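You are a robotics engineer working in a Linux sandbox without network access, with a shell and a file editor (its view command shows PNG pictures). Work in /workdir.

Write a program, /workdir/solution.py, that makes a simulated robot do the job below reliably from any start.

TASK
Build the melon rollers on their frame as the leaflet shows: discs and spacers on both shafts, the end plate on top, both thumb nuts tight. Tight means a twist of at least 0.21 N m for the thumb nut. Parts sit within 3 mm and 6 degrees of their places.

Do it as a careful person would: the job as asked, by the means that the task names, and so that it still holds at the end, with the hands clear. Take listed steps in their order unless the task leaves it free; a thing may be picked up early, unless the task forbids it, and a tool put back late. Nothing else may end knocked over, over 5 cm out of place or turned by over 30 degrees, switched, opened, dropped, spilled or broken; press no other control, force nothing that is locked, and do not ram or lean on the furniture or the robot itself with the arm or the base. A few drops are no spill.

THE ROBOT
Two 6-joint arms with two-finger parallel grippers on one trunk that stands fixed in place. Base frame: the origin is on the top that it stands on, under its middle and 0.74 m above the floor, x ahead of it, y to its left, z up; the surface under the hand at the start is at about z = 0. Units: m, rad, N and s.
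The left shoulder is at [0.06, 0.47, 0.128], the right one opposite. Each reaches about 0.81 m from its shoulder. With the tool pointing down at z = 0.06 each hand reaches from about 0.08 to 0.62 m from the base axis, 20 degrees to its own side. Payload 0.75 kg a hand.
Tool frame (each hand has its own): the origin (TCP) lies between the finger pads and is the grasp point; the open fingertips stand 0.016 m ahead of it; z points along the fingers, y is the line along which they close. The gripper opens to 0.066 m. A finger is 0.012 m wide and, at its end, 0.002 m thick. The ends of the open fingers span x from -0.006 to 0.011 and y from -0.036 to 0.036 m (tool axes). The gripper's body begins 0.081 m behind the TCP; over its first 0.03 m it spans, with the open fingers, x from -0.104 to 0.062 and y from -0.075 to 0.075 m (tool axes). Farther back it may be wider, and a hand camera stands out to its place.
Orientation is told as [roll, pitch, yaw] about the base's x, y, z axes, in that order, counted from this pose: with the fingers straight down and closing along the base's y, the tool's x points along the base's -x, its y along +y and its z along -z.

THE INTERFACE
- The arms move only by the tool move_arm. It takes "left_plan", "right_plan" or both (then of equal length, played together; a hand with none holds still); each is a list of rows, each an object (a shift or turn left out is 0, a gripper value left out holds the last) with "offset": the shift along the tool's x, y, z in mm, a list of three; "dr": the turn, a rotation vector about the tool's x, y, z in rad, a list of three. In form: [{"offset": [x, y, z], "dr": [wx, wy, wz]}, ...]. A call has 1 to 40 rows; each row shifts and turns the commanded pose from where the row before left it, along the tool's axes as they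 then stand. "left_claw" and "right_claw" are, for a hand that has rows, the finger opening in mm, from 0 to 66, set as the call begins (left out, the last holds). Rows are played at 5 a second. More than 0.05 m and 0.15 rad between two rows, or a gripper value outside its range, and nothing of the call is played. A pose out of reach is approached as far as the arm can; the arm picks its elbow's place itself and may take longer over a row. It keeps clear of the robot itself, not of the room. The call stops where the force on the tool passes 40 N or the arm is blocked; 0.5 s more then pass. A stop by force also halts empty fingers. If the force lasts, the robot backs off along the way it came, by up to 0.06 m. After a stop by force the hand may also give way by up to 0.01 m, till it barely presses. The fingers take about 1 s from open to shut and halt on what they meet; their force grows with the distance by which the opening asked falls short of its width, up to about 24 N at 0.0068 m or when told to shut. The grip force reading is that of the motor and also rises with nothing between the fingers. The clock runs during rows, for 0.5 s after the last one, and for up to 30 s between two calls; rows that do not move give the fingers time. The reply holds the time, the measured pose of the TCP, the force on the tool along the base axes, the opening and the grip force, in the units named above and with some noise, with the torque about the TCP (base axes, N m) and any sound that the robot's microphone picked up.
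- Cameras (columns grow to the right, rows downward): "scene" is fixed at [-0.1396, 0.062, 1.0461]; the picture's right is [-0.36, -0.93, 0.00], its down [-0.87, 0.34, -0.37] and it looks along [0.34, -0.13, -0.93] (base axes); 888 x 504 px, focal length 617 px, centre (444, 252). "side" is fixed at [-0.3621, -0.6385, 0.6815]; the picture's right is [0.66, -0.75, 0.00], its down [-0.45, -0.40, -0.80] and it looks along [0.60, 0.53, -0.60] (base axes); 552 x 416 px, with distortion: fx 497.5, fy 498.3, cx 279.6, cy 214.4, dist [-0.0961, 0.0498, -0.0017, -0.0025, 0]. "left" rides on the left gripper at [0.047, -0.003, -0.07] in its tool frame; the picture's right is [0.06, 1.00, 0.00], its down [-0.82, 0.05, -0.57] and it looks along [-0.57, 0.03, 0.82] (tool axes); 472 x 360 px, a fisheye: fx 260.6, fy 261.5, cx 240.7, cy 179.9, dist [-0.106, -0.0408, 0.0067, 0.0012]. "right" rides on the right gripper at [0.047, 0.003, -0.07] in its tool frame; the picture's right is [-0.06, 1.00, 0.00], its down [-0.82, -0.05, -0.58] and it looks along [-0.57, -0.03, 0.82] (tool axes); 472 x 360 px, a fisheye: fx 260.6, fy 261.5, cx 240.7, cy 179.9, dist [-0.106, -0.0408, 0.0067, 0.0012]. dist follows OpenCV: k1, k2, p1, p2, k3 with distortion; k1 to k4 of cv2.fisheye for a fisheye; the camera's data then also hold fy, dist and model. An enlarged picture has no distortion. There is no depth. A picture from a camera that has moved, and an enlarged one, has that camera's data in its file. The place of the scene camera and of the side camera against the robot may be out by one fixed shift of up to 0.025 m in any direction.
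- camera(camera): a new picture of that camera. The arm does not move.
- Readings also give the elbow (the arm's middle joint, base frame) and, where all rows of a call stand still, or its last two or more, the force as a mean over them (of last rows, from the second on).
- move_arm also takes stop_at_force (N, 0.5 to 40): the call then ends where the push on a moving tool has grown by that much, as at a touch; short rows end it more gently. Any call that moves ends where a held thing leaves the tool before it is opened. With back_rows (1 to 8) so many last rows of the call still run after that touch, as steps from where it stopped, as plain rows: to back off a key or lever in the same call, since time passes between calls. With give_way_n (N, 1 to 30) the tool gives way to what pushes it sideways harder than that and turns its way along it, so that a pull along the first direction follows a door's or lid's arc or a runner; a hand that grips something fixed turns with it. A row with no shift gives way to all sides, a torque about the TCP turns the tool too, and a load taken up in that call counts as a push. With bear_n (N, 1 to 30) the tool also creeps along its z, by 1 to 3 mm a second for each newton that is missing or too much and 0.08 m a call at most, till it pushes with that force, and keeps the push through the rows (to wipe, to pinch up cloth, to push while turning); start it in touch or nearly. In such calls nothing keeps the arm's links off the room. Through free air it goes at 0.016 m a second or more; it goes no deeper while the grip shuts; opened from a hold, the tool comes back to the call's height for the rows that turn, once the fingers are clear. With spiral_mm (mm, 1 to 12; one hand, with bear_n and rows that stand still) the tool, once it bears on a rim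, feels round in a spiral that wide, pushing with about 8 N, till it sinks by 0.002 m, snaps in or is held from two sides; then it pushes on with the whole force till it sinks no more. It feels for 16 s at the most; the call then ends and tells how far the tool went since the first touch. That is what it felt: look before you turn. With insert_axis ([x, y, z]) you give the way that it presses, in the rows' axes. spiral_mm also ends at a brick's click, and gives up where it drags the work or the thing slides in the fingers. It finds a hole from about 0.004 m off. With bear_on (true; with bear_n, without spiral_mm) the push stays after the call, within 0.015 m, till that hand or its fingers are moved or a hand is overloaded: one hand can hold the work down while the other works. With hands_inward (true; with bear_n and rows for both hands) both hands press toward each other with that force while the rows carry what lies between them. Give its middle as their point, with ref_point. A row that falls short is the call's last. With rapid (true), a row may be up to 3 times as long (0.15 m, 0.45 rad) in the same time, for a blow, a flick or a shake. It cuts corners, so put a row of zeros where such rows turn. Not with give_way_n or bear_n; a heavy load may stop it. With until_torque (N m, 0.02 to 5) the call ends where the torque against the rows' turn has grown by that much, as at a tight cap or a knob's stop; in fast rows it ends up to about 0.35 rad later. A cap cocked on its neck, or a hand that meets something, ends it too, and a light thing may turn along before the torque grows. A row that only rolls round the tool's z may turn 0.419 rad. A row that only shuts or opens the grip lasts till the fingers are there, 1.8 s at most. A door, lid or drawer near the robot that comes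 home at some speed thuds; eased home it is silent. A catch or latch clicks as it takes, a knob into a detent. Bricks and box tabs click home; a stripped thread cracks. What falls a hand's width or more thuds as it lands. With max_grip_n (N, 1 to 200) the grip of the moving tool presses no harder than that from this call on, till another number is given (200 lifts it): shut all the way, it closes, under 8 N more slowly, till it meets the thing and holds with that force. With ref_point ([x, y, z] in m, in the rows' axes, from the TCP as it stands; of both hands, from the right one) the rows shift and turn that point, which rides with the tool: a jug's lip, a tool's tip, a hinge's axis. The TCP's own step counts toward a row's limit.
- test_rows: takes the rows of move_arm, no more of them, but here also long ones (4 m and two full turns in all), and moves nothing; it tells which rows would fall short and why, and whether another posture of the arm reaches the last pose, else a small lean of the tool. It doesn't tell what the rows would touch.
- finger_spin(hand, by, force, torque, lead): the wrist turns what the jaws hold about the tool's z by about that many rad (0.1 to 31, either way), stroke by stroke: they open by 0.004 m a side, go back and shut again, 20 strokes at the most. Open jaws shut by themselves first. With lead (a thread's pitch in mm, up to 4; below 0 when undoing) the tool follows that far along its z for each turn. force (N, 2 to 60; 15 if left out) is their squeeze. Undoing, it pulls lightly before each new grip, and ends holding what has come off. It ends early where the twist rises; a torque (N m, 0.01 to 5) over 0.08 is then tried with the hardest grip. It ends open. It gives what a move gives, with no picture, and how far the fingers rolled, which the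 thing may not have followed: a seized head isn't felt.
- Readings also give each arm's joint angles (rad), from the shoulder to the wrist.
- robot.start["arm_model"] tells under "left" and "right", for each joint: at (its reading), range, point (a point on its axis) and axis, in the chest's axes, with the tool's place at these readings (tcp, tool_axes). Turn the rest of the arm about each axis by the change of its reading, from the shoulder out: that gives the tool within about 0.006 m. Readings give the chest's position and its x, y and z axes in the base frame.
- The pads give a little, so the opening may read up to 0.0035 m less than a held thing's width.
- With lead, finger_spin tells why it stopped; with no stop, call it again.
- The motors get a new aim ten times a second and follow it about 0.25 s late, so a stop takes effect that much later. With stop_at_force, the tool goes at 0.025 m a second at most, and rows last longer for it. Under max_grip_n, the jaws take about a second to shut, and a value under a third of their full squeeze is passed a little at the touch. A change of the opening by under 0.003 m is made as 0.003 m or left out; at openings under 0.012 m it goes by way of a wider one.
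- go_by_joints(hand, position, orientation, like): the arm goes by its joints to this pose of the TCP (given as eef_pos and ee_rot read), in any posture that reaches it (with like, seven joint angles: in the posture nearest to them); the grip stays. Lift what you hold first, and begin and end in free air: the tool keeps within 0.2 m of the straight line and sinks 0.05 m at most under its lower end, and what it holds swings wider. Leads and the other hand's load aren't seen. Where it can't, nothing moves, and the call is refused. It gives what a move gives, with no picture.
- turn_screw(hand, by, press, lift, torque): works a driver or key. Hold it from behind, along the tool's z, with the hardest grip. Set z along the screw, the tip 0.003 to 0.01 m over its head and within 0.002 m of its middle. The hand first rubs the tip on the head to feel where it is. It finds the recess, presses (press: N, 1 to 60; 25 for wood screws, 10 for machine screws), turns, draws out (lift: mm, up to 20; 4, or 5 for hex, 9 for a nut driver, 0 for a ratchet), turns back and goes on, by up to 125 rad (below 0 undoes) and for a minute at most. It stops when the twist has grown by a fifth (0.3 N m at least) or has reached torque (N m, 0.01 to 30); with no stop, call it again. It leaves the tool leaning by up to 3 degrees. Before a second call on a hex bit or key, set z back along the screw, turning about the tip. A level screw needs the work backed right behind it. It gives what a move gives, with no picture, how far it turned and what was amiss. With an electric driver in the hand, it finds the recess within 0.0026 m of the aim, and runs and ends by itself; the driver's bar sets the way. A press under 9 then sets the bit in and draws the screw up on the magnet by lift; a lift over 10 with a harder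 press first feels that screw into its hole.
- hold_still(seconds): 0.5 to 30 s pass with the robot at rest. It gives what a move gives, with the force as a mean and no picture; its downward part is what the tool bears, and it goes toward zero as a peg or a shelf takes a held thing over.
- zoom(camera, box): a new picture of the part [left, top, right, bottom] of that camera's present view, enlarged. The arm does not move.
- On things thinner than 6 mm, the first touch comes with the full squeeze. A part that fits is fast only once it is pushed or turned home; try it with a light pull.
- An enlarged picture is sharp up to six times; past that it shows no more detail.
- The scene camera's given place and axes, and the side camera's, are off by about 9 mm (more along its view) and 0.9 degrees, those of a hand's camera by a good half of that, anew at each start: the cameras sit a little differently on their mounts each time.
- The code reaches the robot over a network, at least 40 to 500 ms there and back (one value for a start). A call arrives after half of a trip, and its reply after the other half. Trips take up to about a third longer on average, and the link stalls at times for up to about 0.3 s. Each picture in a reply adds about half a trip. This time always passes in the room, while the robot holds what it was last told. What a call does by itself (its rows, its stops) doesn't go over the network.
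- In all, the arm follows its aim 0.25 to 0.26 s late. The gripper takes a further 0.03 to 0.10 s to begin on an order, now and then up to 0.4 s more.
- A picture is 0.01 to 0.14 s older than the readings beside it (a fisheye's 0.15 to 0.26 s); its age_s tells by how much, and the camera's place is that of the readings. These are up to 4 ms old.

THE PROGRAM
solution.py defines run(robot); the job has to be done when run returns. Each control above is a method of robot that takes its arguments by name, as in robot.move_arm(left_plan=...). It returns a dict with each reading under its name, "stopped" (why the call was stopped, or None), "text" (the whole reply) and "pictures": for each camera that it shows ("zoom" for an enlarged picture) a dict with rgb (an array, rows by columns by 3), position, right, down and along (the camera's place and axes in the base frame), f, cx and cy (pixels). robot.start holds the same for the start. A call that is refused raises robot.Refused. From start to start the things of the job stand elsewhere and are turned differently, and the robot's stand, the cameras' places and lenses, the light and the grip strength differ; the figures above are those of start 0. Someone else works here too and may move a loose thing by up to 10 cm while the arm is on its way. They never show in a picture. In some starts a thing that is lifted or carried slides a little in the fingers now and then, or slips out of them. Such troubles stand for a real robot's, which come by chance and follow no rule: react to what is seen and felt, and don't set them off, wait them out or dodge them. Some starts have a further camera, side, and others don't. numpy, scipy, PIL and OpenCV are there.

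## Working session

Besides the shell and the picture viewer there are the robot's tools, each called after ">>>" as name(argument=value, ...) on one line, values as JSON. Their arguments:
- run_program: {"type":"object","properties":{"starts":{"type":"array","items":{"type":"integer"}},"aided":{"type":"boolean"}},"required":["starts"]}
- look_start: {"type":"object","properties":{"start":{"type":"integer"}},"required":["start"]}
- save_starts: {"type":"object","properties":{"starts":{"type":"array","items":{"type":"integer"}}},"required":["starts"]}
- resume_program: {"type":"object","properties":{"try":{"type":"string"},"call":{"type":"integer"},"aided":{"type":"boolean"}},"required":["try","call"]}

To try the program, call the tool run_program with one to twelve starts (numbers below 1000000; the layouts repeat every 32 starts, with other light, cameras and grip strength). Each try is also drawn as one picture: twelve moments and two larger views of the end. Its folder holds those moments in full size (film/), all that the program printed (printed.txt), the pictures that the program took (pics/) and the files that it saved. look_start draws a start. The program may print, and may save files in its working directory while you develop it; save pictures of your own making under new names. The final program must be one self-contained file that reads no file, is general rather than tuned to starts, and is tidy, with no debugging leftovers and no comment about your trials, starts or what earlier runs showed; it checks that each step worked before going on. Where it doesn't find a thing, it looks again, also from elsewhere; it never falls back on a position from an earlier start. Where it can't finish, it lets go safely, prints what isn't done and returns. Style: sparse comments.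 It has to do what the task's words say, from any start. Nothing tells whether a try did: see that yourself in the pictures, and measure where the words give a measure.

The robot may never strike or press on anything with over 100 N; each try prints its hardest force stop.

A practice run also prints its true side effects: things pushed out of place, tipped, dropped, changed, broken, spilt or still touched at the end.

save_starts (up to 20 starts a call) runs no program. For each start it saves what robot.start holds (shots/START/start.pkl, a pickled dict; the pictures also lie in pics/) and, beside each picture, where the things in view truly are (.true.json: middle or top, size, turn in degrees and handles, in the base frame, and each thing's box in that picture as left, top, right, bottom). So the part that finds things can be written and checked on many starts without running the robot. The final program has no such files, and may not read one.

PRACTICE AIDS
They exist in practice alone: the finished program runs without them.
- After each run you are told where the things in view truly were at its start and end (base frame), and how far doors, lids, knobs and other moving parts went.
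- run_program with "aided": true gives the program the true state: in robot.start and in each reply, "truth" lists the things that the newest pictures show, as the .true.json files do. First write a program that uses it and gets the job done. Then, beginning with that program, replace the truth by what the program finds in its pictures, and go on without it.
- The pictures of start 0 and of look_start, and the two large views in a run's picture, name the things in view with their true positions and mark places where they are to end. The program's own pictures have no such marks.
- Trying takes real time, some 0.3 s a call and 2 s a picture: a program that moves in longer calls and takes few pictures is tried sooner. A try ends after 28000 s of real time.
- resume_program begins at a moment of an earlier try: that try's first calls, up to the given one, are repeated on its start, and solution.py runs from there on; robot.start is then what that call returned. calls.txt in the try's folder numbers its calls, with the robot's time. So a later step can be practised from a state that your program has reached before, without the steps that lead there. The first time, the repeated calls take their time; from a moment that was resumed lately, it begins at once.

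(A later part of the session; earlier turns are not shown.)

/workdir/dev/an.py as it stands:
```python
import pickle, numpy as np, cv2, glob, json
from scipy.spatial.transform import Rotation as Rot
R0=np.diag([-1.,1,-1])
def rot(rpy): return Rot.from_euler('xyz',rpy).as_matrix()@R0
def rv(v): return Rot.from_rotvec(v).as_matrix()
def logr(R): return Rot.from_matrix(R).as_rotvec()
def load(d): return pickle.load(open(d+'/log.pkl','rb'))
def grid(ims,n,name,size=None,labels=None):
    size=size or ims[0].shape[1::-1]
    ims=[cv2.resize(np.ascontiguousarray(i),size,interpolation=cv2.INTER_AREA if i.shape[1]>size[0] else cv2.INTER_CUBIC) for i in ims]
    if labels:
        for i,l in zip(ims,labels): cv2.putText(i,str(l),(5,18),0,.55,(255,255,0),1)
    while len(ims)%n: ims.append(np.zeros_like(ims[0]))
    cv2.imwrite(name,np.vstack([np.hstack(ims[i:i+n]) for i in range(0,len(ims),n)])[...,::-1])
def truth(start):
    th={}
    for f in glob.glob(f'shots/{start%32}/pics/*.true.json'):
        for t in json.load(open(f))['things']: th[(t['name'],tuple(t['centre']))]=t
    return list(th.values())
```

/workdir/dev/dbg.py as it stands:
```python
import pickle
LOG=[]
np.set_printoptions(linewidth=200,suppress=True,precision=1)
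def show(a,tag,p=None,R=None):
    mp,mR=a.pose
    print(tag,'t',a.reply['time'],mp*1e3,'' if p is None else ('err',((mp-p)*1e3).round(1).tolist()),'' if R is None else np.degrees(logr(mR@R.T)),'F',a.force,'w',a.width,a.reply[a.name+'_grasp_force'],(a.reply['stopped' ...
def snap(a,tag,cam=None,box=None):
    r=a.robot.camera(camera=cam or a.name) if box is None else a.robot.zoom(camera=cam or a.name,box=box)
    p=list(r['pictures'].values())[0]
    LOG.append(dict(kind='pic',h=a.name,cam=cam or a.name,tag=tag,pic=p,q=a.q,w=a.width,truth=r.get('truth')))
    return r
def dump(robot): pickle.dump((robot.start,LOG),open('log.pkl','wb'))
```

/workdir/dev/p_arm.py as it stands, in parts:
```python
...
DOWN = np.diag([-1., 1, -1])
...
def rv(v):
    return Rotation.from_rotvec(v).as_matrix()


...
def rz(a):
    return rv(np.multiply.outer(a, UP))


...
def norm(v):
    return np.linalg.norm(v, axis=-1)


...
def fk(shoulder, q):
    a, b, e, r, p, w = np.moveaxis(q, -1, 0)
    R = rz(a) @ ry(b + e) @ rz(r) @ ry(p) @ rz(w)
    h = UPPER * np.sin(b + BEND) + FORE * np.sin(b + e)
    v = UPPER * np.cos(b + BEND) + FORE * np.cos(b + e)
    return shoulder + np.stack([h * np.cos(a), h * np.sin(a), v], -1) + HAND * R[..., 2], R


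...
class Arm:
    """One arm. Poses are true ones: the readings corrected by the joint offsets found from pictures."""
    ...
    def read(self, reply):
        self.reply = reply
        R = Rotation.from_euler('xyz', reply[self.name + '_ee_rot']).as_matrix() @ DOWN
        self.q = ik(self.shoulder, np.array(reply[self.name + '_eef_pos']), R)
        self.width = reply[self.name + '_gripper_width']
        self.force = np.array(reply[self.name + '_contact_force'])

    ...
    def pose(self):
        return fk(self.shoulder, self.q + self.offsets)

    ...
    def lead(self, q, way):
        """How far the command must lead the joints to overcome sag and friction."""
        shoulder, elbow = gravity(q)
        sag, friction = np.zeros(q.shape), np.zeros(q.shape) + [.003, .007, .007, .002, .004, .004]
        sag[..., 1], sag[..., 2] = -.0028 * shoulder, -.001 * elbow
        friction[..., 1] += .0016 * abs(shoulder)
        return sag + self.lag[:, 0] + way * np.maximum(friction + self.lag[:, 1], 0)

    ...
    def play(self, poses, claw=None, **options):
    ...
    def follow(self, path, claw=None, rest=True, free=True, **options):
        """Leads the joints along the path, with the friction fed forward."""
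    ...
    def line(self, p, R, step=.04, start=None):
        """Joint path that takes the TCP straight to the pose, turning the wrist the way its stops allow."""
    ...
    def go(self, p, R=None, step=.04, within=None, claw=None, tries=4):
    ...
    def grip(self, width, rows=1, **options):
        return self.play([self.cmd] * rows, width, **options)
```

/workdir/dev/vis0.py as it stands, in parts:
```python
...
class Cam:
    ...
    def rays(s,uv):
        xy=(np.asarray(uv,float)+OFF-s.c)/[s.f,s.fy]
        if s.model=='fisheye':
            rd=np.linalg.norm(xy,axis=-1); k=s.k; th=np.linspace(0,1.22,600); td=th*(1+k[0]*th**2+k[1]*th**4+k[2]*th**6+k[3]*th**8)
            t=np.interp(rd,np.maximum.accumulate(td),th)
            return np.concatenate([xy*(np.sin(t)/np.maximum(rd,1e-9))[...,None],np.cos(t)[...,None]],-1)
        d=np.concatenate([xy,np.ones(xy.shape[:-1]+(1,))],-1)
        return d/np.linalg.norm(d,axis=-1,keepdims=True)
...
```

View /workdir/tmp/a.png

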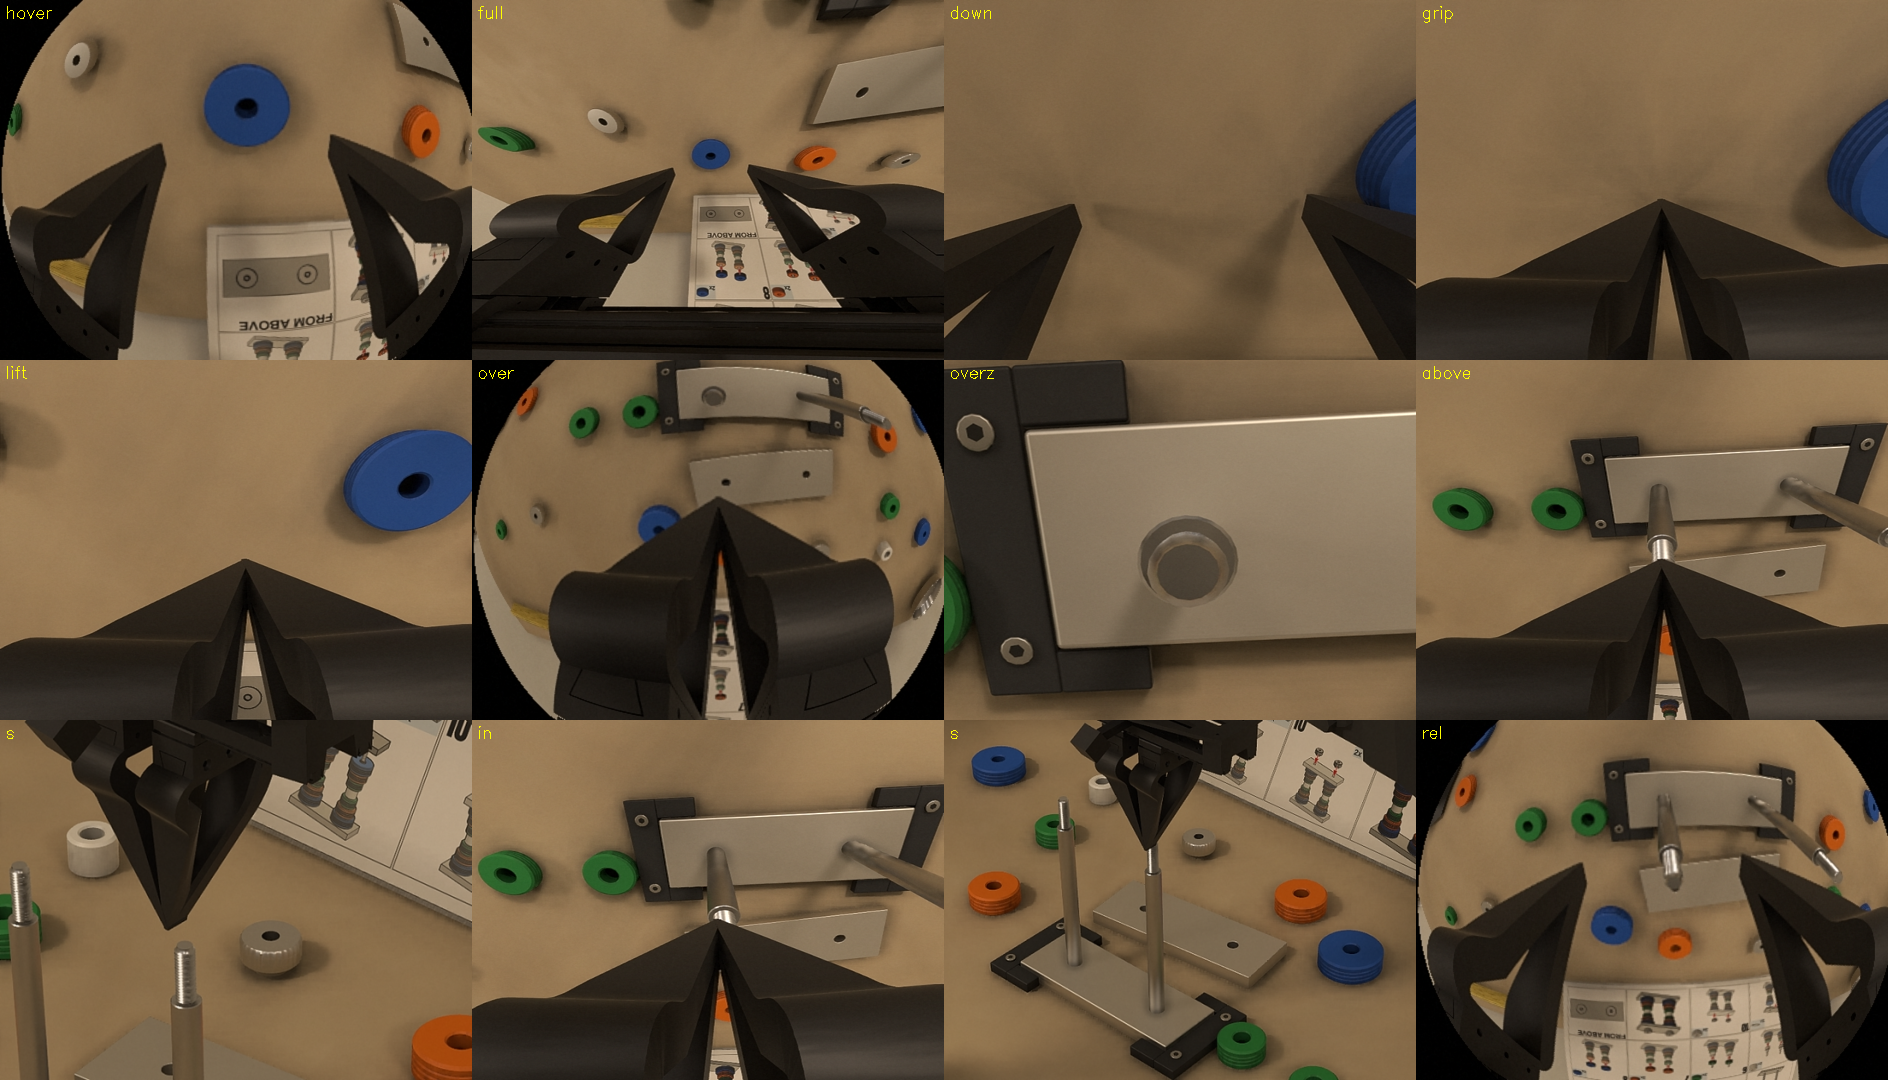

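```bash
cd /workdir; cat > dev/e5.py <<'E'
def run(robot):
    L,a=Arm(robot,'left'),Arm(robot,'right')
    a.offsets=np.radians([-0.31,0.3,-0.31,1.12,0.07,0])
    L.go([.3,.4,.22],DOWN)
    def near(r,name,xy):
        t=min([t for t in r['truth'] if t['name']==name],key=lambda t:norm(np.array(t['centre'][:2])-xy)); return np.array(t['centre']),t['tilt']
    B=[110,40,370,240]; R=DOWN; S=np.array([.2247,-.094,0])
    for name,c,w,off in (('large disc',[.396,-.235,0],.052,[0,0,0]),('medium disc',[.412,-.087,0],.044,[.0015,0,0]),('small disc',[.234,-.236,0],.036,[0,.002,0])):
        c=np.array(c)
        a.go([.3,-.18,.2],R,claw=.066)
        for i in range(3):
            a.go(c+[0,0,.07],R)
            a.go(c+[0,0,.019],R,step=.02,within=.001); r=snap(a,'down',box=B)
            c2=near(r,name,c[:2])[0]*[1,1,0]
            if norm(c2-c)<.003: break
            a.go(c+[0,0,.07],R); c=c2
        a.grip(0); a.grip(0,2); show(a,'grip')
        a.go(c+[0,0,.1],R); r=snap(a,'lift',box=B); t,tilt=near(r,name,c[:2]); print((t-a.pose[0])*1e3,tilt)
        a.go([.27,-.17,.2],R); T=S+off
        a.go(T+[0,0,.187],R,within=.0007); r=snap(a,'above',box=B); t,tilt=near(r,name,S[:2]); print((t-a.pose[0])*1e3,tilt)
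        for z in (.165,.145):
            a.follow(a.line(T+[0,0,z],R,step=.005),free=False); show(a,f'z{z}',T+[0,0,z],R)
        snap(a,'s',cam='side',box=[235,140,315,210])
        if a.pose[0][2]>.151:
            a.play([a.cmd]*3,bear_n=6,spiral_mm=3); show(a,'spiral'); print(a.reply['text'][-150:] if not a.reply['stopped'] else '')
            a.cmd=fk(a.shoulder,a.q+a.lead(a.q,0)); T=a.pose[0]*[1,1,0]
        for z in (.12,.095):
            a.follow(a.line(T+[0,0,z],R,step=.005),free=False); show(a,f'z{z}',T+[0,0,z],R)
            if a.pose[0][2]>z+.006: break
        if name[0]=='l':
            a.follow(a.line(T+[0,0,.07],R,step=.004),free=False); show(a,'palm')
        r=snap(a,'s',cam='side',box=[225,130,325,260]); print(near(r,name,S[:2])[0]*1e3)
        a.grip(w+.01,3); show(a,'open'); print([k for k in a.reply if 'left' not in k and 'right' not in k]); r=snap(a,'rel'); t=near(r,name,S[:2]); print(t[0]*1e3,t[1])
        a.go(T+[0,0,.2],R)
    dump(robot)
E
cat dev/p_arm.py dev/dbg.py dev/e5.py > solution.py; cat > dev/sh.py <<'E'
import sys; from an import *
d=sys.argv[1] if len(sys.argv)>1 and sys.argv[1]!='-' else sorted(glob.glob('runs/*'))[-1]
s,L=load(d); L=[l for l in L if l['kind']=='pic']
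if len(sys.argv)>2: L=eval('L['+sys.argv[2]+']')
grid([l['pic']['rgb'] for l in L],5,'tmp/a.png',(380,290),[l['tag'] for l in L])
E
```

```text
(no output)
```

>>> run_program(starts=[0], aided=true)

```text
start 0: the program ran to its end; ended at 137 s after 76 calls; force stops 0; side effects: none; picture: runs/009_start0/film.png
truly, at the start (base frame, m): large disc middle [0.068, -0.318, 0.009], turned 75.0 degrees; large disc middle [0.183, 0.231, 0.009], turned -59.0 degrees; medium disc middle [0.154, -0.344, 0.009], turned -88.0 degrees; medium disc middle [0.251, 0.117, 0.009], turned -142.0 degrees; small disc middle [0.353, 0.149, 0.009], turned -31.0 degrees; small disc middle [0.354, -0.49, 0.009], turned 153.0 degrees; spacer sleeve middle [0.432, 0.166, 0.01], turned 151.0 degrees; spacer sleeve middle [0.156, 0.363, 0.01], turned -83.0 degrees; small disc middle [0.238, -0.167, 0.009], turned 10.0 degrees; small disc middle [0.234, -0.236, 0.009], turned 53.0 degrees; medium disc middle [0.043, 0.294, 0.009], turned -42.0 degrees; medium disc middle [0.412, -0.087, 0.009], turned 121.0 degrees; large disc middle [0.4, 0.276, 0.009], turned -25.0 degrees; large disc middle [0.396, -0.235, 0.009], turned -74.0 degrees; end plate middle [0.32, -0.042, 0.006], turned -84.0 degrees; thumb nut middle [0.422, 0.036, 0.009], turned 8.0 degrees
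truly, at the end (base frame, m): large disc middle [0.068, -0.318, 0.009], turned 75.0 degrees; large disc middle [0.183, 0.231, 0.009], turned -59.0 degrees; medium disc middle [0.154, -0.344, 0.009], turned -88.0 degrees; medium disc middle [0.251, 0.117, 0.009], turned -142.0 degrees; small disc middle [0.353, 0.149, 0.009], turned -31.0 degrees; small disc middle [0.354, -0.49, 0.009], turned 153.0 degrees; spacer sleeve middle [0.432, 0.166, 0.01], turned 151.0 degrees; spacer sleeve middle [0.156, 0.363, 0.01], turned -83.0 degrees; small disc middle [0.238, -0.167, 0.009], turned 10.0 degrees; small disc middle [0.226, -0.094, 0.055], turned 47.0 degrees; medium disc middle [0.043, 0.294, 0.009], turned -42.0 degrees; medium disc middle [0.226, -0.094, 0.038], turned 121.0 degrees; large disc middle [0.4, 0.276, 0.009], turned -25.0 degrees; large disc middle [0.226, -0.093, 0.021], turned -75.0 degrees; end plate middle [0.32, -0.042, 0.006], turned -84.0 degrees; thumb nut middle [0.422, 0.036, 0.009], turned 8.0 degrees
(right hand): it sank and bears again, or is held from two sides; the commanded pose is now the measured one 

z0.12 t 40.3 [226.5 -92.7 117.6] ('err', [-0.2, -0.4, -2.4]) [-0.1 -0.1  0. ] F [3.8 7.2 2.2] w 0.0494 24.0  
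z0.095 t 42.7 [226.3 -93.   91.8] ('err', [-0.4, -0.8, -3.2]) [-0.5  0.1  0.1] F [-2.5 -4.9 -4.3] w 0.0494 24.6  
palm t 45.3 [226.2 -92.6  81. ]   F [-2.2 -5.8 15.2] w 0.0494 23.9  
[225. -93.  69.]
open t 47.7 [226.2 -92.9  81.3]   F [-2.1 -6.4 -2.6] w 0.0624 0.2  
['stopped', 'text', 'time', 'chest position', 'chest axes', 'truth', 'pictures']
[225. -93.  21.] 0
grip t 58.1 [411.6 -85.8  18.2]   F [1.4 1.4 1. ] w 0.0399 23.3  
[-0.1 -1.2 -9.9] 0
[ -0.9  -1.  -10.1] 0
z0.165 t 67.6 [225.2 -95.7 162.1] ('err', [-1.0, -1.7, -2.9]) [-0.3  0.1  0. ] F [ 0.4  0.5 -2. ] w 0.0429 24.4  
z0.145 t 69.8 [225.6 -94.9 154.1] ('err', [-0.6, -0.9, 9.1]) [ 0.7 -0.3  0. ] F [ 1.2  1.8 16.4] w 0.043 24.0  
spiral t 80.1 [226.2 -92.2  92.4]   F [-0.7 -0.2  7.7] w 0.043 24.5  
nce the first touch: [0.0007, 0.0025, -0.062]
chest position: [-0.0001, 0.0002, 0.128]
chest axes: [[1.0, 0.0, 0.0], [0.0, 1.0, 0.0], [0.0, 0.0, 1.0]]
z0.12 t 82.7 [226.9 -92.  110.8] ('err', [0.8, 0.2, -9.2]) [-0.7  0.3 -0.4] F [-2.7  0.2 -0.2] w 0.043 24.1  
z0.095 t 84.9 [226.3 -92.5  83.3] ('err', [0.2, -0.3, -11.7]) [-1.1  0.7  0.2] F [-0.4  2.9 -0.7] w 0.043 24.3  
[226. -94.  73.]
open t 86.5 [227.3 -92.9  83.5]   F [ 1.1  2.4 -1. ] w 0.054 0.0  
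['stopped', 'text', 'time', 'chest position', 'chest axes', 'truth', 'pictures']
[226. -94.  38.] 0
grip t 97.2 [ 234.1 -235.7   19.1]   F [0.2 1.2 0.5] w 0.0319 24.1  
[ -0.7  -1.2 -10. ] 0
[ -1.3  -1.2 -10.7] 0
z0.165 t 110.0 [225.1 -91.3 161.7] ('err', [0.4, 0.7, -3.3]) [-0.3  0.3 -0.1] F [ 0.7  2.9 -2. ] w 0.0345 23.8  
z0.145 t 112.2 [224.7 -91.5 154.7] ('err', [0.0, 0.5, 9.7]) [ 0.8 -0.2 -0.1] F [-1.1 -2.3  9.3] w 0.0345 23.9  
spiral t 128.1 [226.5 -92.2 140.2]   F [-2.1 -7.6 -4.1] w 0.0343 24.2 stopped in row 3 (right hand): it sank and bears again, or is held from two sides; the commanded pose is now the measured one 

z0.12 t 130.5 [226.5 -92.8 116.3] ('err', [0.0, -0.5, -3.7]) [-0.2  0.2 -0.1] F [-1.2 -4.6 -4.1] w 0.0343 24.1  
z0.095 t 132.9 [226.4 -93.1  91.7] ('err', [-0.1, -0.9, -3.3]) [-0.3  0.3  0.2] F [ 1.1  2.9 -2. ] w 0.0343 24.0  
[226. -94.  81.]
open t 135.3 [226.4 -93.1  91.8]   F [-1.5 -3.6 -2.3] w 0.0463 0.0  
['stopped', 'text', 'time', 'chest position', 'chest axes', 'truth', 'pictures']
[226. -94.  55.] 0
```

```bash
cd /workdir; d=$(ls -d runs/* | tail -1); cut -c1-250 $d/printed.txt | head -22; python3 dev/sh.py
```

```text
grip t 12.6 [ 396.9 -234.4   19.8]   F [3.8 2.5 0.9] w 0.0463 22.1  
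[ -0.6  -0.8 -11.1] 0
[ -2.1  -0.7 -11.7] 1
z0.165 t 25.9 [224.5 -95.  166.8] ('err', [-0.2, -1.0, 1.8]) [ 0.1 -0.1  0.1] F [-0.9 -1.1 -0.9] w 0.0492 23.9  
z0.145 t 28.3 [224.4 -95.  156.1] ('err', [-0.3, -1.0, 11.1]) [ 0.9 -0.5 -0. ] F [ 0.3 -1.2  9.6] w 0.0494 24.3  
spiral t 37.3 [226.7 -92.3  81.3]   F [-2.4 -6.5 -2.5] w 0.0494 23.5 stopped in row 3 (right hand): it sank and bears again, or is held from two sides; the commanded pose is now the measured one 

z0.12 t 40.3 [226.5 -92.7 117.6] ('err', [-0.2, -0.4, -2.4]) [-0.1 -0.1  0. ] F [3.8 7.2 2.2] w 0.0494 24.0  
z0.095 t 42.7 [226.3 -93.   91.8] ('err', [-0.4, -0.8, -3.2]) [-0.5  0.1  0.1] F [-2.5 -4.9 -4.3] w 0.0494 24.6  
palm t 45.3 [226.2 -92.6  81. ]   F [-2.2 -5.8 15.2] w 0.0494 23.9  
[225. -93.  69.]
open t 47.7 [226.2 -92.9  81.3]   F [-2.1 -6.4 -2.6] w 0.0624 0.2  
['stopped', 'text', 'time', 'chest position', 'chest axes', 'truth', 'pictures']
[225. -93.  21.] 0
grip t 58.1 [411.6 -85.8  18.2]   F [1.4 1.4 1. ] w 0.0399 23.3  
[-0.1 -1.2 -9.9] 0
[ -0.9  -1.  -10.1] 0
z0.165 t 67.6 [225.2 -95.7 162.1] ('err', [-1.0, -1.7, -2.9]) [-0.3  0.1  0. ] F [ 0.4  0.5 -2. ] w 0.0429 24.4  
z0.145 t 69.8 [225.6 -94.9 154.1] ('err', [-0.6, -0.9, 9.1]) [ 0.7 -0.3  0. ] F [ 1.2  1.8 16.4] w 0.043 24.0  
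spiral t 80.1 [226.2 -92.2  92.4]   F [-0.7 -0.2  7.7] w 0.043 24.5  
nce the first touch: [0.0007, 0.0025, -0.062]
chest position: [-0.0001, 0.0002, 0.128]
```

View /workdir/tmp/a.png

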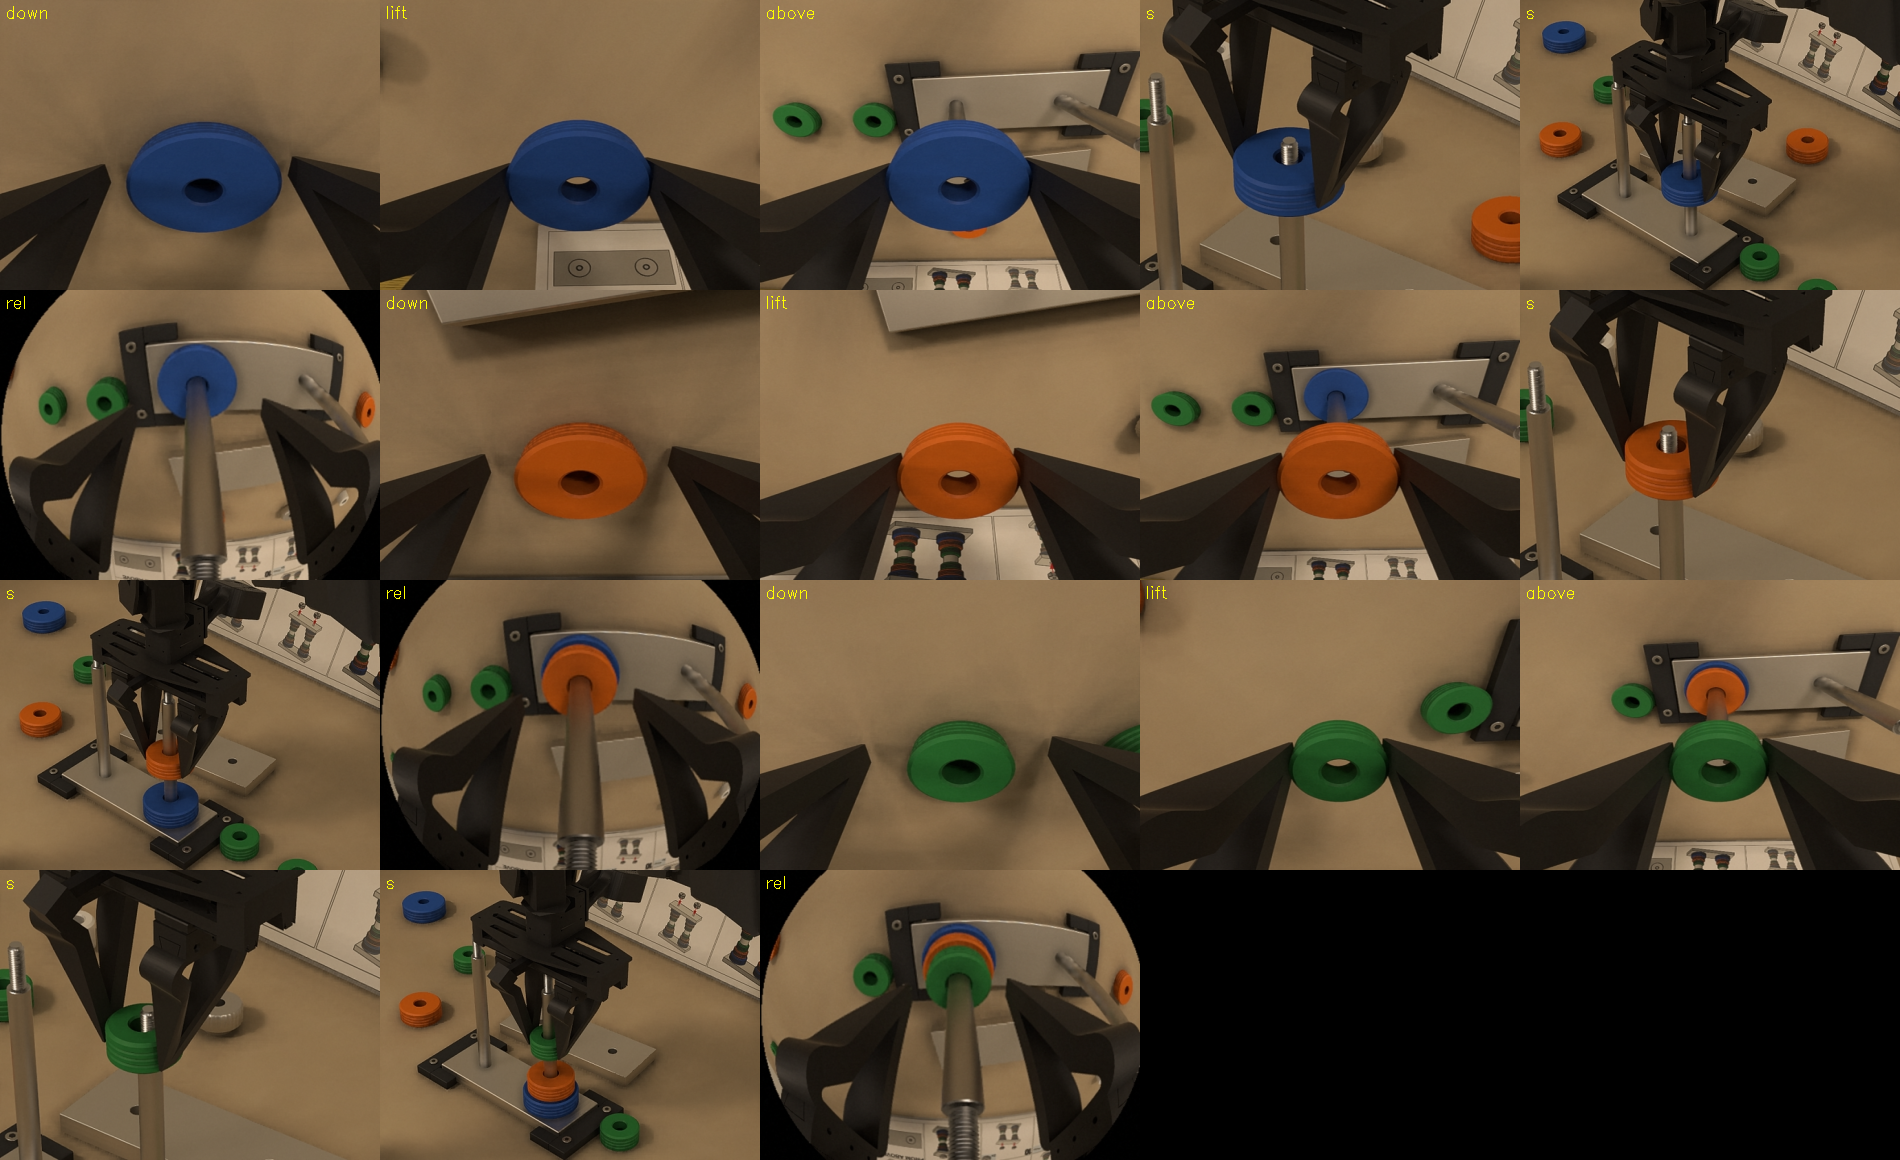

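```bash
cd /workdir; python3 - <<'E'
import sys; sys.path.insert(0,'dev')
from vis0 import *
s=pickle.load(open('shots/0/start.pkl','rb')); c=Cam(s['pictures']['scene']); c.t=c.t+[.0106,-.0078,-.0103]; c.R=rv([.005,.0017,-.0124])@c.R
for uv in ([551,158.5],[343,191]):
    d=c.R@c.rays(np.array(uv)); print(c.t+d*(.017-c.t[2])/d[2])
E
cat > dev/e6.py <<'E'
def run(robot):
    L,a=Arm(robot,'left'),Arm(robot,'right')
    a.offsets=np.radians([-0.31,0.3,-0.31,1.12,0.07,0])
    L.go([.3,.4,.22],DOWN)
    def near(r,name):
        t=[t for t in r['truth'] if t['name']==name][0]; return np.array(t['centre']),t['yaw'],t['tilt']
    B=[90,0,390,230]
    c=np.array([.321,-.041,0]); R=rz(np.radians(96))@DOWN
    a.go(c+[0,0,.19],R); snap(a,'pl'); a.go(c+[0,0,.07],R,within=.002); snap(a,'pl',box=B)
    a.go(c+[0,0,.0185],R,step=.02,within=.001); r=snap(a,'down',box=B); print(near(r,'end plate'))
    a.grip(0); a.grip(0,2); show(a,'grip')
    a.go(c+[0,0,.19],R); r=snap(a,'lift',box=B); t=near(r,'end plate'); show(a,'lift'); print((t[0]-a.pose[0])*1e3,t[1:])
    F=np.array([.2255,-.0496,0]); R=rz(np.radians(89.8))@DOWN
    T=F-(t[0]-a.pose[0])*[1,1,0]
    a.go(T+[0,0,.186],R,within=.0007); r=snap(a,'above',box=B); t=near(r,'end plate'); show(a,'above',T+[0,0,.186],R); print(t[0]*1e3,t[1:])
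    snap(a,'hole',box=[190,0,290,80])
    a.follow(a.line(T+[0,0,.168],R,step=.004),free=False); show(a,'on',T+[0,0,.168],R)
    r=snap(a,'s',cam='side',box=[215,130,315,210]); t=near(r,'end plate'); print(t[0]*1e3,t[1:])
    if a.pose[0][2]>.173:
        a.play([a.cmd]*3,bear_n=5,spiral_mm=3); show(a,'spiral'); a.cmd=a.pose[0]*0+fk(a.shoulder,a.q)[0],fk(a.shoulder,a.q)[1]; T=a.pose[0]*[1,1,0]; R=a.pose[1]
    a.follow(a.line(T+[0,0,.152],R,step=.004),free=False); show(a,'seat',T+[0,0,.152],R)
    r=snap(a,'s',cam='side',box=[215,130,315,210]); t=near(r,'end plate'); print(t[0]*1e3,t[1:])
    a.grip(.066,3); a.go(T+[0,0,.2],R); r=snap(a,'rel');  t=near(r,'end plate'); print(t[0]*1e3,t[1:])
    c=np.array([NX,NY,0]); R=DOWN; S=np.array([.2255,-.0936,0])
    a.go(c+[0,0,.2],R); a.go(c+[0,0,.07],R); snap(a,'nut',box=B)
    a.go(c+[0,0,.0195],R,step=.02,within=.001); snap(a,'down',box=B); a.grip(0); a.grip(0,2); show(a,'grip')
    a.go(c+[0,0,.2],R); snap(a,'lift',box=[170,90,310,200]); a.go(S+[.048,0,.19],R,within=.001); snap(a,'over',box=[190,0,290,80])
    T=S+[.001,.001,0]
    a.go(T+[0,0,.186],R,within=.0007); snap(a,'above',box=[170,90,310,200])
    a.follow(a.line(T+[0,0,.174],R,step=.003),free=False); show(a,'on',T+[0,0,.174],R); snap(a,'s',cam='side',box=[245,135,305,185])
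    for i in range(4):
        a.read(robot.finger_spin(hand='right',by=31,force=20,torque=.3,lead=1.25)); show(a,'spin'); print({k:v for k,v in a.reply.items() if not k.startswith(('left','right','chest','text','pict','truth'))})
        snap(a,'s',cam='side',box=[245,135,305,185])
        if a.reply['stopped']: break
    print(a.reply['text'][:150],a.reply['text'][-300:])
    dump(robot)
E
```

```text
[ 0.33995996 -0.34931504  0.017     ]
[0.42274979 0.03563392 0.017     ]
```

```bash
cd /workdir; sed -i 's/NX,NY/.3397,-.349/' dev/e6.py; cat dev/p_arm.py dev/dbg.py dev/e6.py > solution.py
```

```text
(no output)
```

>>> run_program(starts=[0], aided=true)

```text
start 0: the program ran to its end; ended at 86 s after 49 calls; force stops 0; side effects: roll nut b is still touched; picture: runs/010_start0/film.png
truly, at the start (base frame, m): large disc middle [0.068, -0.318, 0.009], turned 75.0 degrees; large disc middle [0.183, 0.231, 0.009], turned -59.0 degrees; medium disc middle [0.154, -0.344, 0.009], turned -88.0 degrees; medium disc middle [0.251, 0.117, 0.009], turned -142.0 degrees; small disc middle [0.353, 0.149, 0.009], turned -31.0 degrees; small disc middle [0.354, -0.49, 0.009], turned 153.0 degrees; spacer sleeve middle [0.432, 0.166, 0.01], turned 151.0 degrees; spacer sleeve middle [0.156, 0.363, 0.01], turned -83.0 degrees; small disc middle [0.238, -0.167, 0.009], turned 10.0 degrees; small disc middle [0.234, -0.236, 0.009], turned 53.0 degrees; medium disc middle [0.043, 0.294, 0.009], turned -42.0 degrees; medium disc middle [0.412, -0.087, 0.009], turned 121.0 degrees; large disc middle [0.4, 0.276, 0.009], turned -25.0 degrees; large disc middle [0.396, -0.235, 0.009], turned -74.0 degrees; end plate middle [0.32, -0.042, 0.006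], turned -84.0 degrees; thumb nut middle [0.422, 0.036, 0.009], turned 8.0 degrees
truly, at the end (base frame, m): large disc middle [0.068, -0.318, 0.009], turned 75.0 degrees; large disc middle [0.183, 0.231, 0.009], turned -59.0 degrees; medium disc middle [0.154, -0.344, 0.009], turned -88.0 degrees; medium disc middle [0.251, 0.117, 0.009], turned -142.0 degrees; small disc middle [0.353, 0.149, 0.009], turned -31.0 degrees; small disc middle [0.354, -0.49, 0.009], turned 153.0 degrees; spacer sleeve middle [0.432, 0.166, 0.01], turned 151.0 degrees; spacer sleeve middle [0.156, 0.363, 0.01], turned -83.0 degrees; small disc middle [0.238, -0.167, 0.009], turned 10.0 degrees; small disc middle [0.234, -0.236, 0.009], turned 53.0 degrees; medium disc middle [0.043, 0.294, 0.009], turned -42.0 degrees; medium disc middle [0.412, -0.087, 0.009], turned 121.0 degrees; large disc middle [0.4, 0.276, 0.009], turned -25.0 degrees; large disc middle [0.396, -0.235, 0.009], turned -74.0 degrees; end plate middle [0.226, -0.049, 0.142], turned -90.0 degrees; thumb nut middle [0.422, 0.036, 0.009], turned 8.0 degrees
(array([ 0.3, -0. ,  0. ]), -84.0, 0)
grip t 16.9 [320.3 -41.   19.2]   F [-0.3 -0.2  0.3] w 0.0557 24.1  
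lift t 19.3 [321.8 -41.7 182.8]   F [ -4.7  -8.5 -10. ] w 0.0557 24.3  
[ -1.8  -1.3 -12.8] (-84.0, 1)
above t 25.9 [226.5 -48.8 187.2] ('err', [-0.8, -0.5, 1.2]) [ 0.1  0.1 -0.1] F [ 1.2  4.1 -2.1] w 0.0557 24.1  
[225. -49. 174.] (-90.0, 0)
on t 28.5 [227.4 -48.7 168.4] ('err', [0.1, -0.4, 0.4]) [-0.   0.3 -0. ] F [-1.4 -1.6 -6.1] w 0.0557 23.7  
[226. -50. 155.] (-90.0, 0)
seat t 31.1 [227.2 -49.1 155.6] ('err', [-0.1, -0.8, 3.6]) [ 0.2  0.  -0.1] F [ 4.4 11.3  6.3] w 0.0557 24.1  
[226. -50. 142.] (-90.0, 0)
[226. -50. 142.] (-90.0, 0)
grip t 45.7 [ 340.  -348.7   19.1]   F [4.5 1.2 2.4] w 0.0291 23.5  
on t 59.7 [227.4 -92.5 175.1] ('err', [0.9, 0.1, 1.1]) [-0.4 -0.   0.1] F [2.  6.2 9.2] w 0.0291 24.1  
spin t 86.3 [226.9 -92.8 176. ]   F [-1.9 -0.4 -0.5] w 0.0284 18.5 the arm has no room for the strokes 
{'stopped': 'the arm has no room for the strokes', 'time': 86.3, 'fingers rolled': 1.1, 'strokes': 4}
time: 86.3
left_eef_pos: [0.2999, 0.3997, 0.2187]
left_ee_rot: [0.0, 0.005, 0.002]
left_contact_force: [0.3, -0.1, -0.5]
left_ft_torque: [0.0, 0.0, 0. force: 18.5
right_joint angles: [1.155, 0.187, 0.0, 1.504, -0.009, 1.456, 3.061]
right_elbow: [0.1062, -0.3659, 0.4118]
chest position: [-0.0001, 0.0002, 0.128]
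chest axes: [[1.0, 0.0, 0.0], [0.0, 1.0, 0.0], [0.0, 0.0, 1.0]]
fingers rolled: 1.1
strokes: 4
stopped: the arm has no room for the strokes
```

```bash
cd /workdir; d=$(ls -d runs/* | tail -1); cut -c1-250 $d/printed.txt | head -8; python3 dev/sh.py
```

```text
(array([ 0.3, -0. ,  0. ]), -84.0, 0)
grip t 16.9 [320.3 -41.   19.2]   F [-0.3 -0.2  0.3] w 0.0557 24.1  
lift t 19.3 [321.8 -41.7 182.8]   F [ -4.7  -8.5 -10. ] w 0.0557 24.3  
[ -1.8  -1.3 -12.8] (-84.0, 1)
above t 25.9 [226.5 -48.8 187.2] ('err', [-0.8, -0.5, 1.2]) [ 0.1  0.1 -0.1] F [ 1.2  4.1 -2.1] w 0.0557 24.1  
[225. -49. 174.] (-90.0, 0)
on t 28.5 [227.4 -48.7 168.4] ('err', [0.1, -0.4, 0.4]) [-0.   0.3 -0. ] F [-1.4 -1.6 -6.1] w 0.0557 23.7  
[226. -50. 155.] (-90.0, 0)
```

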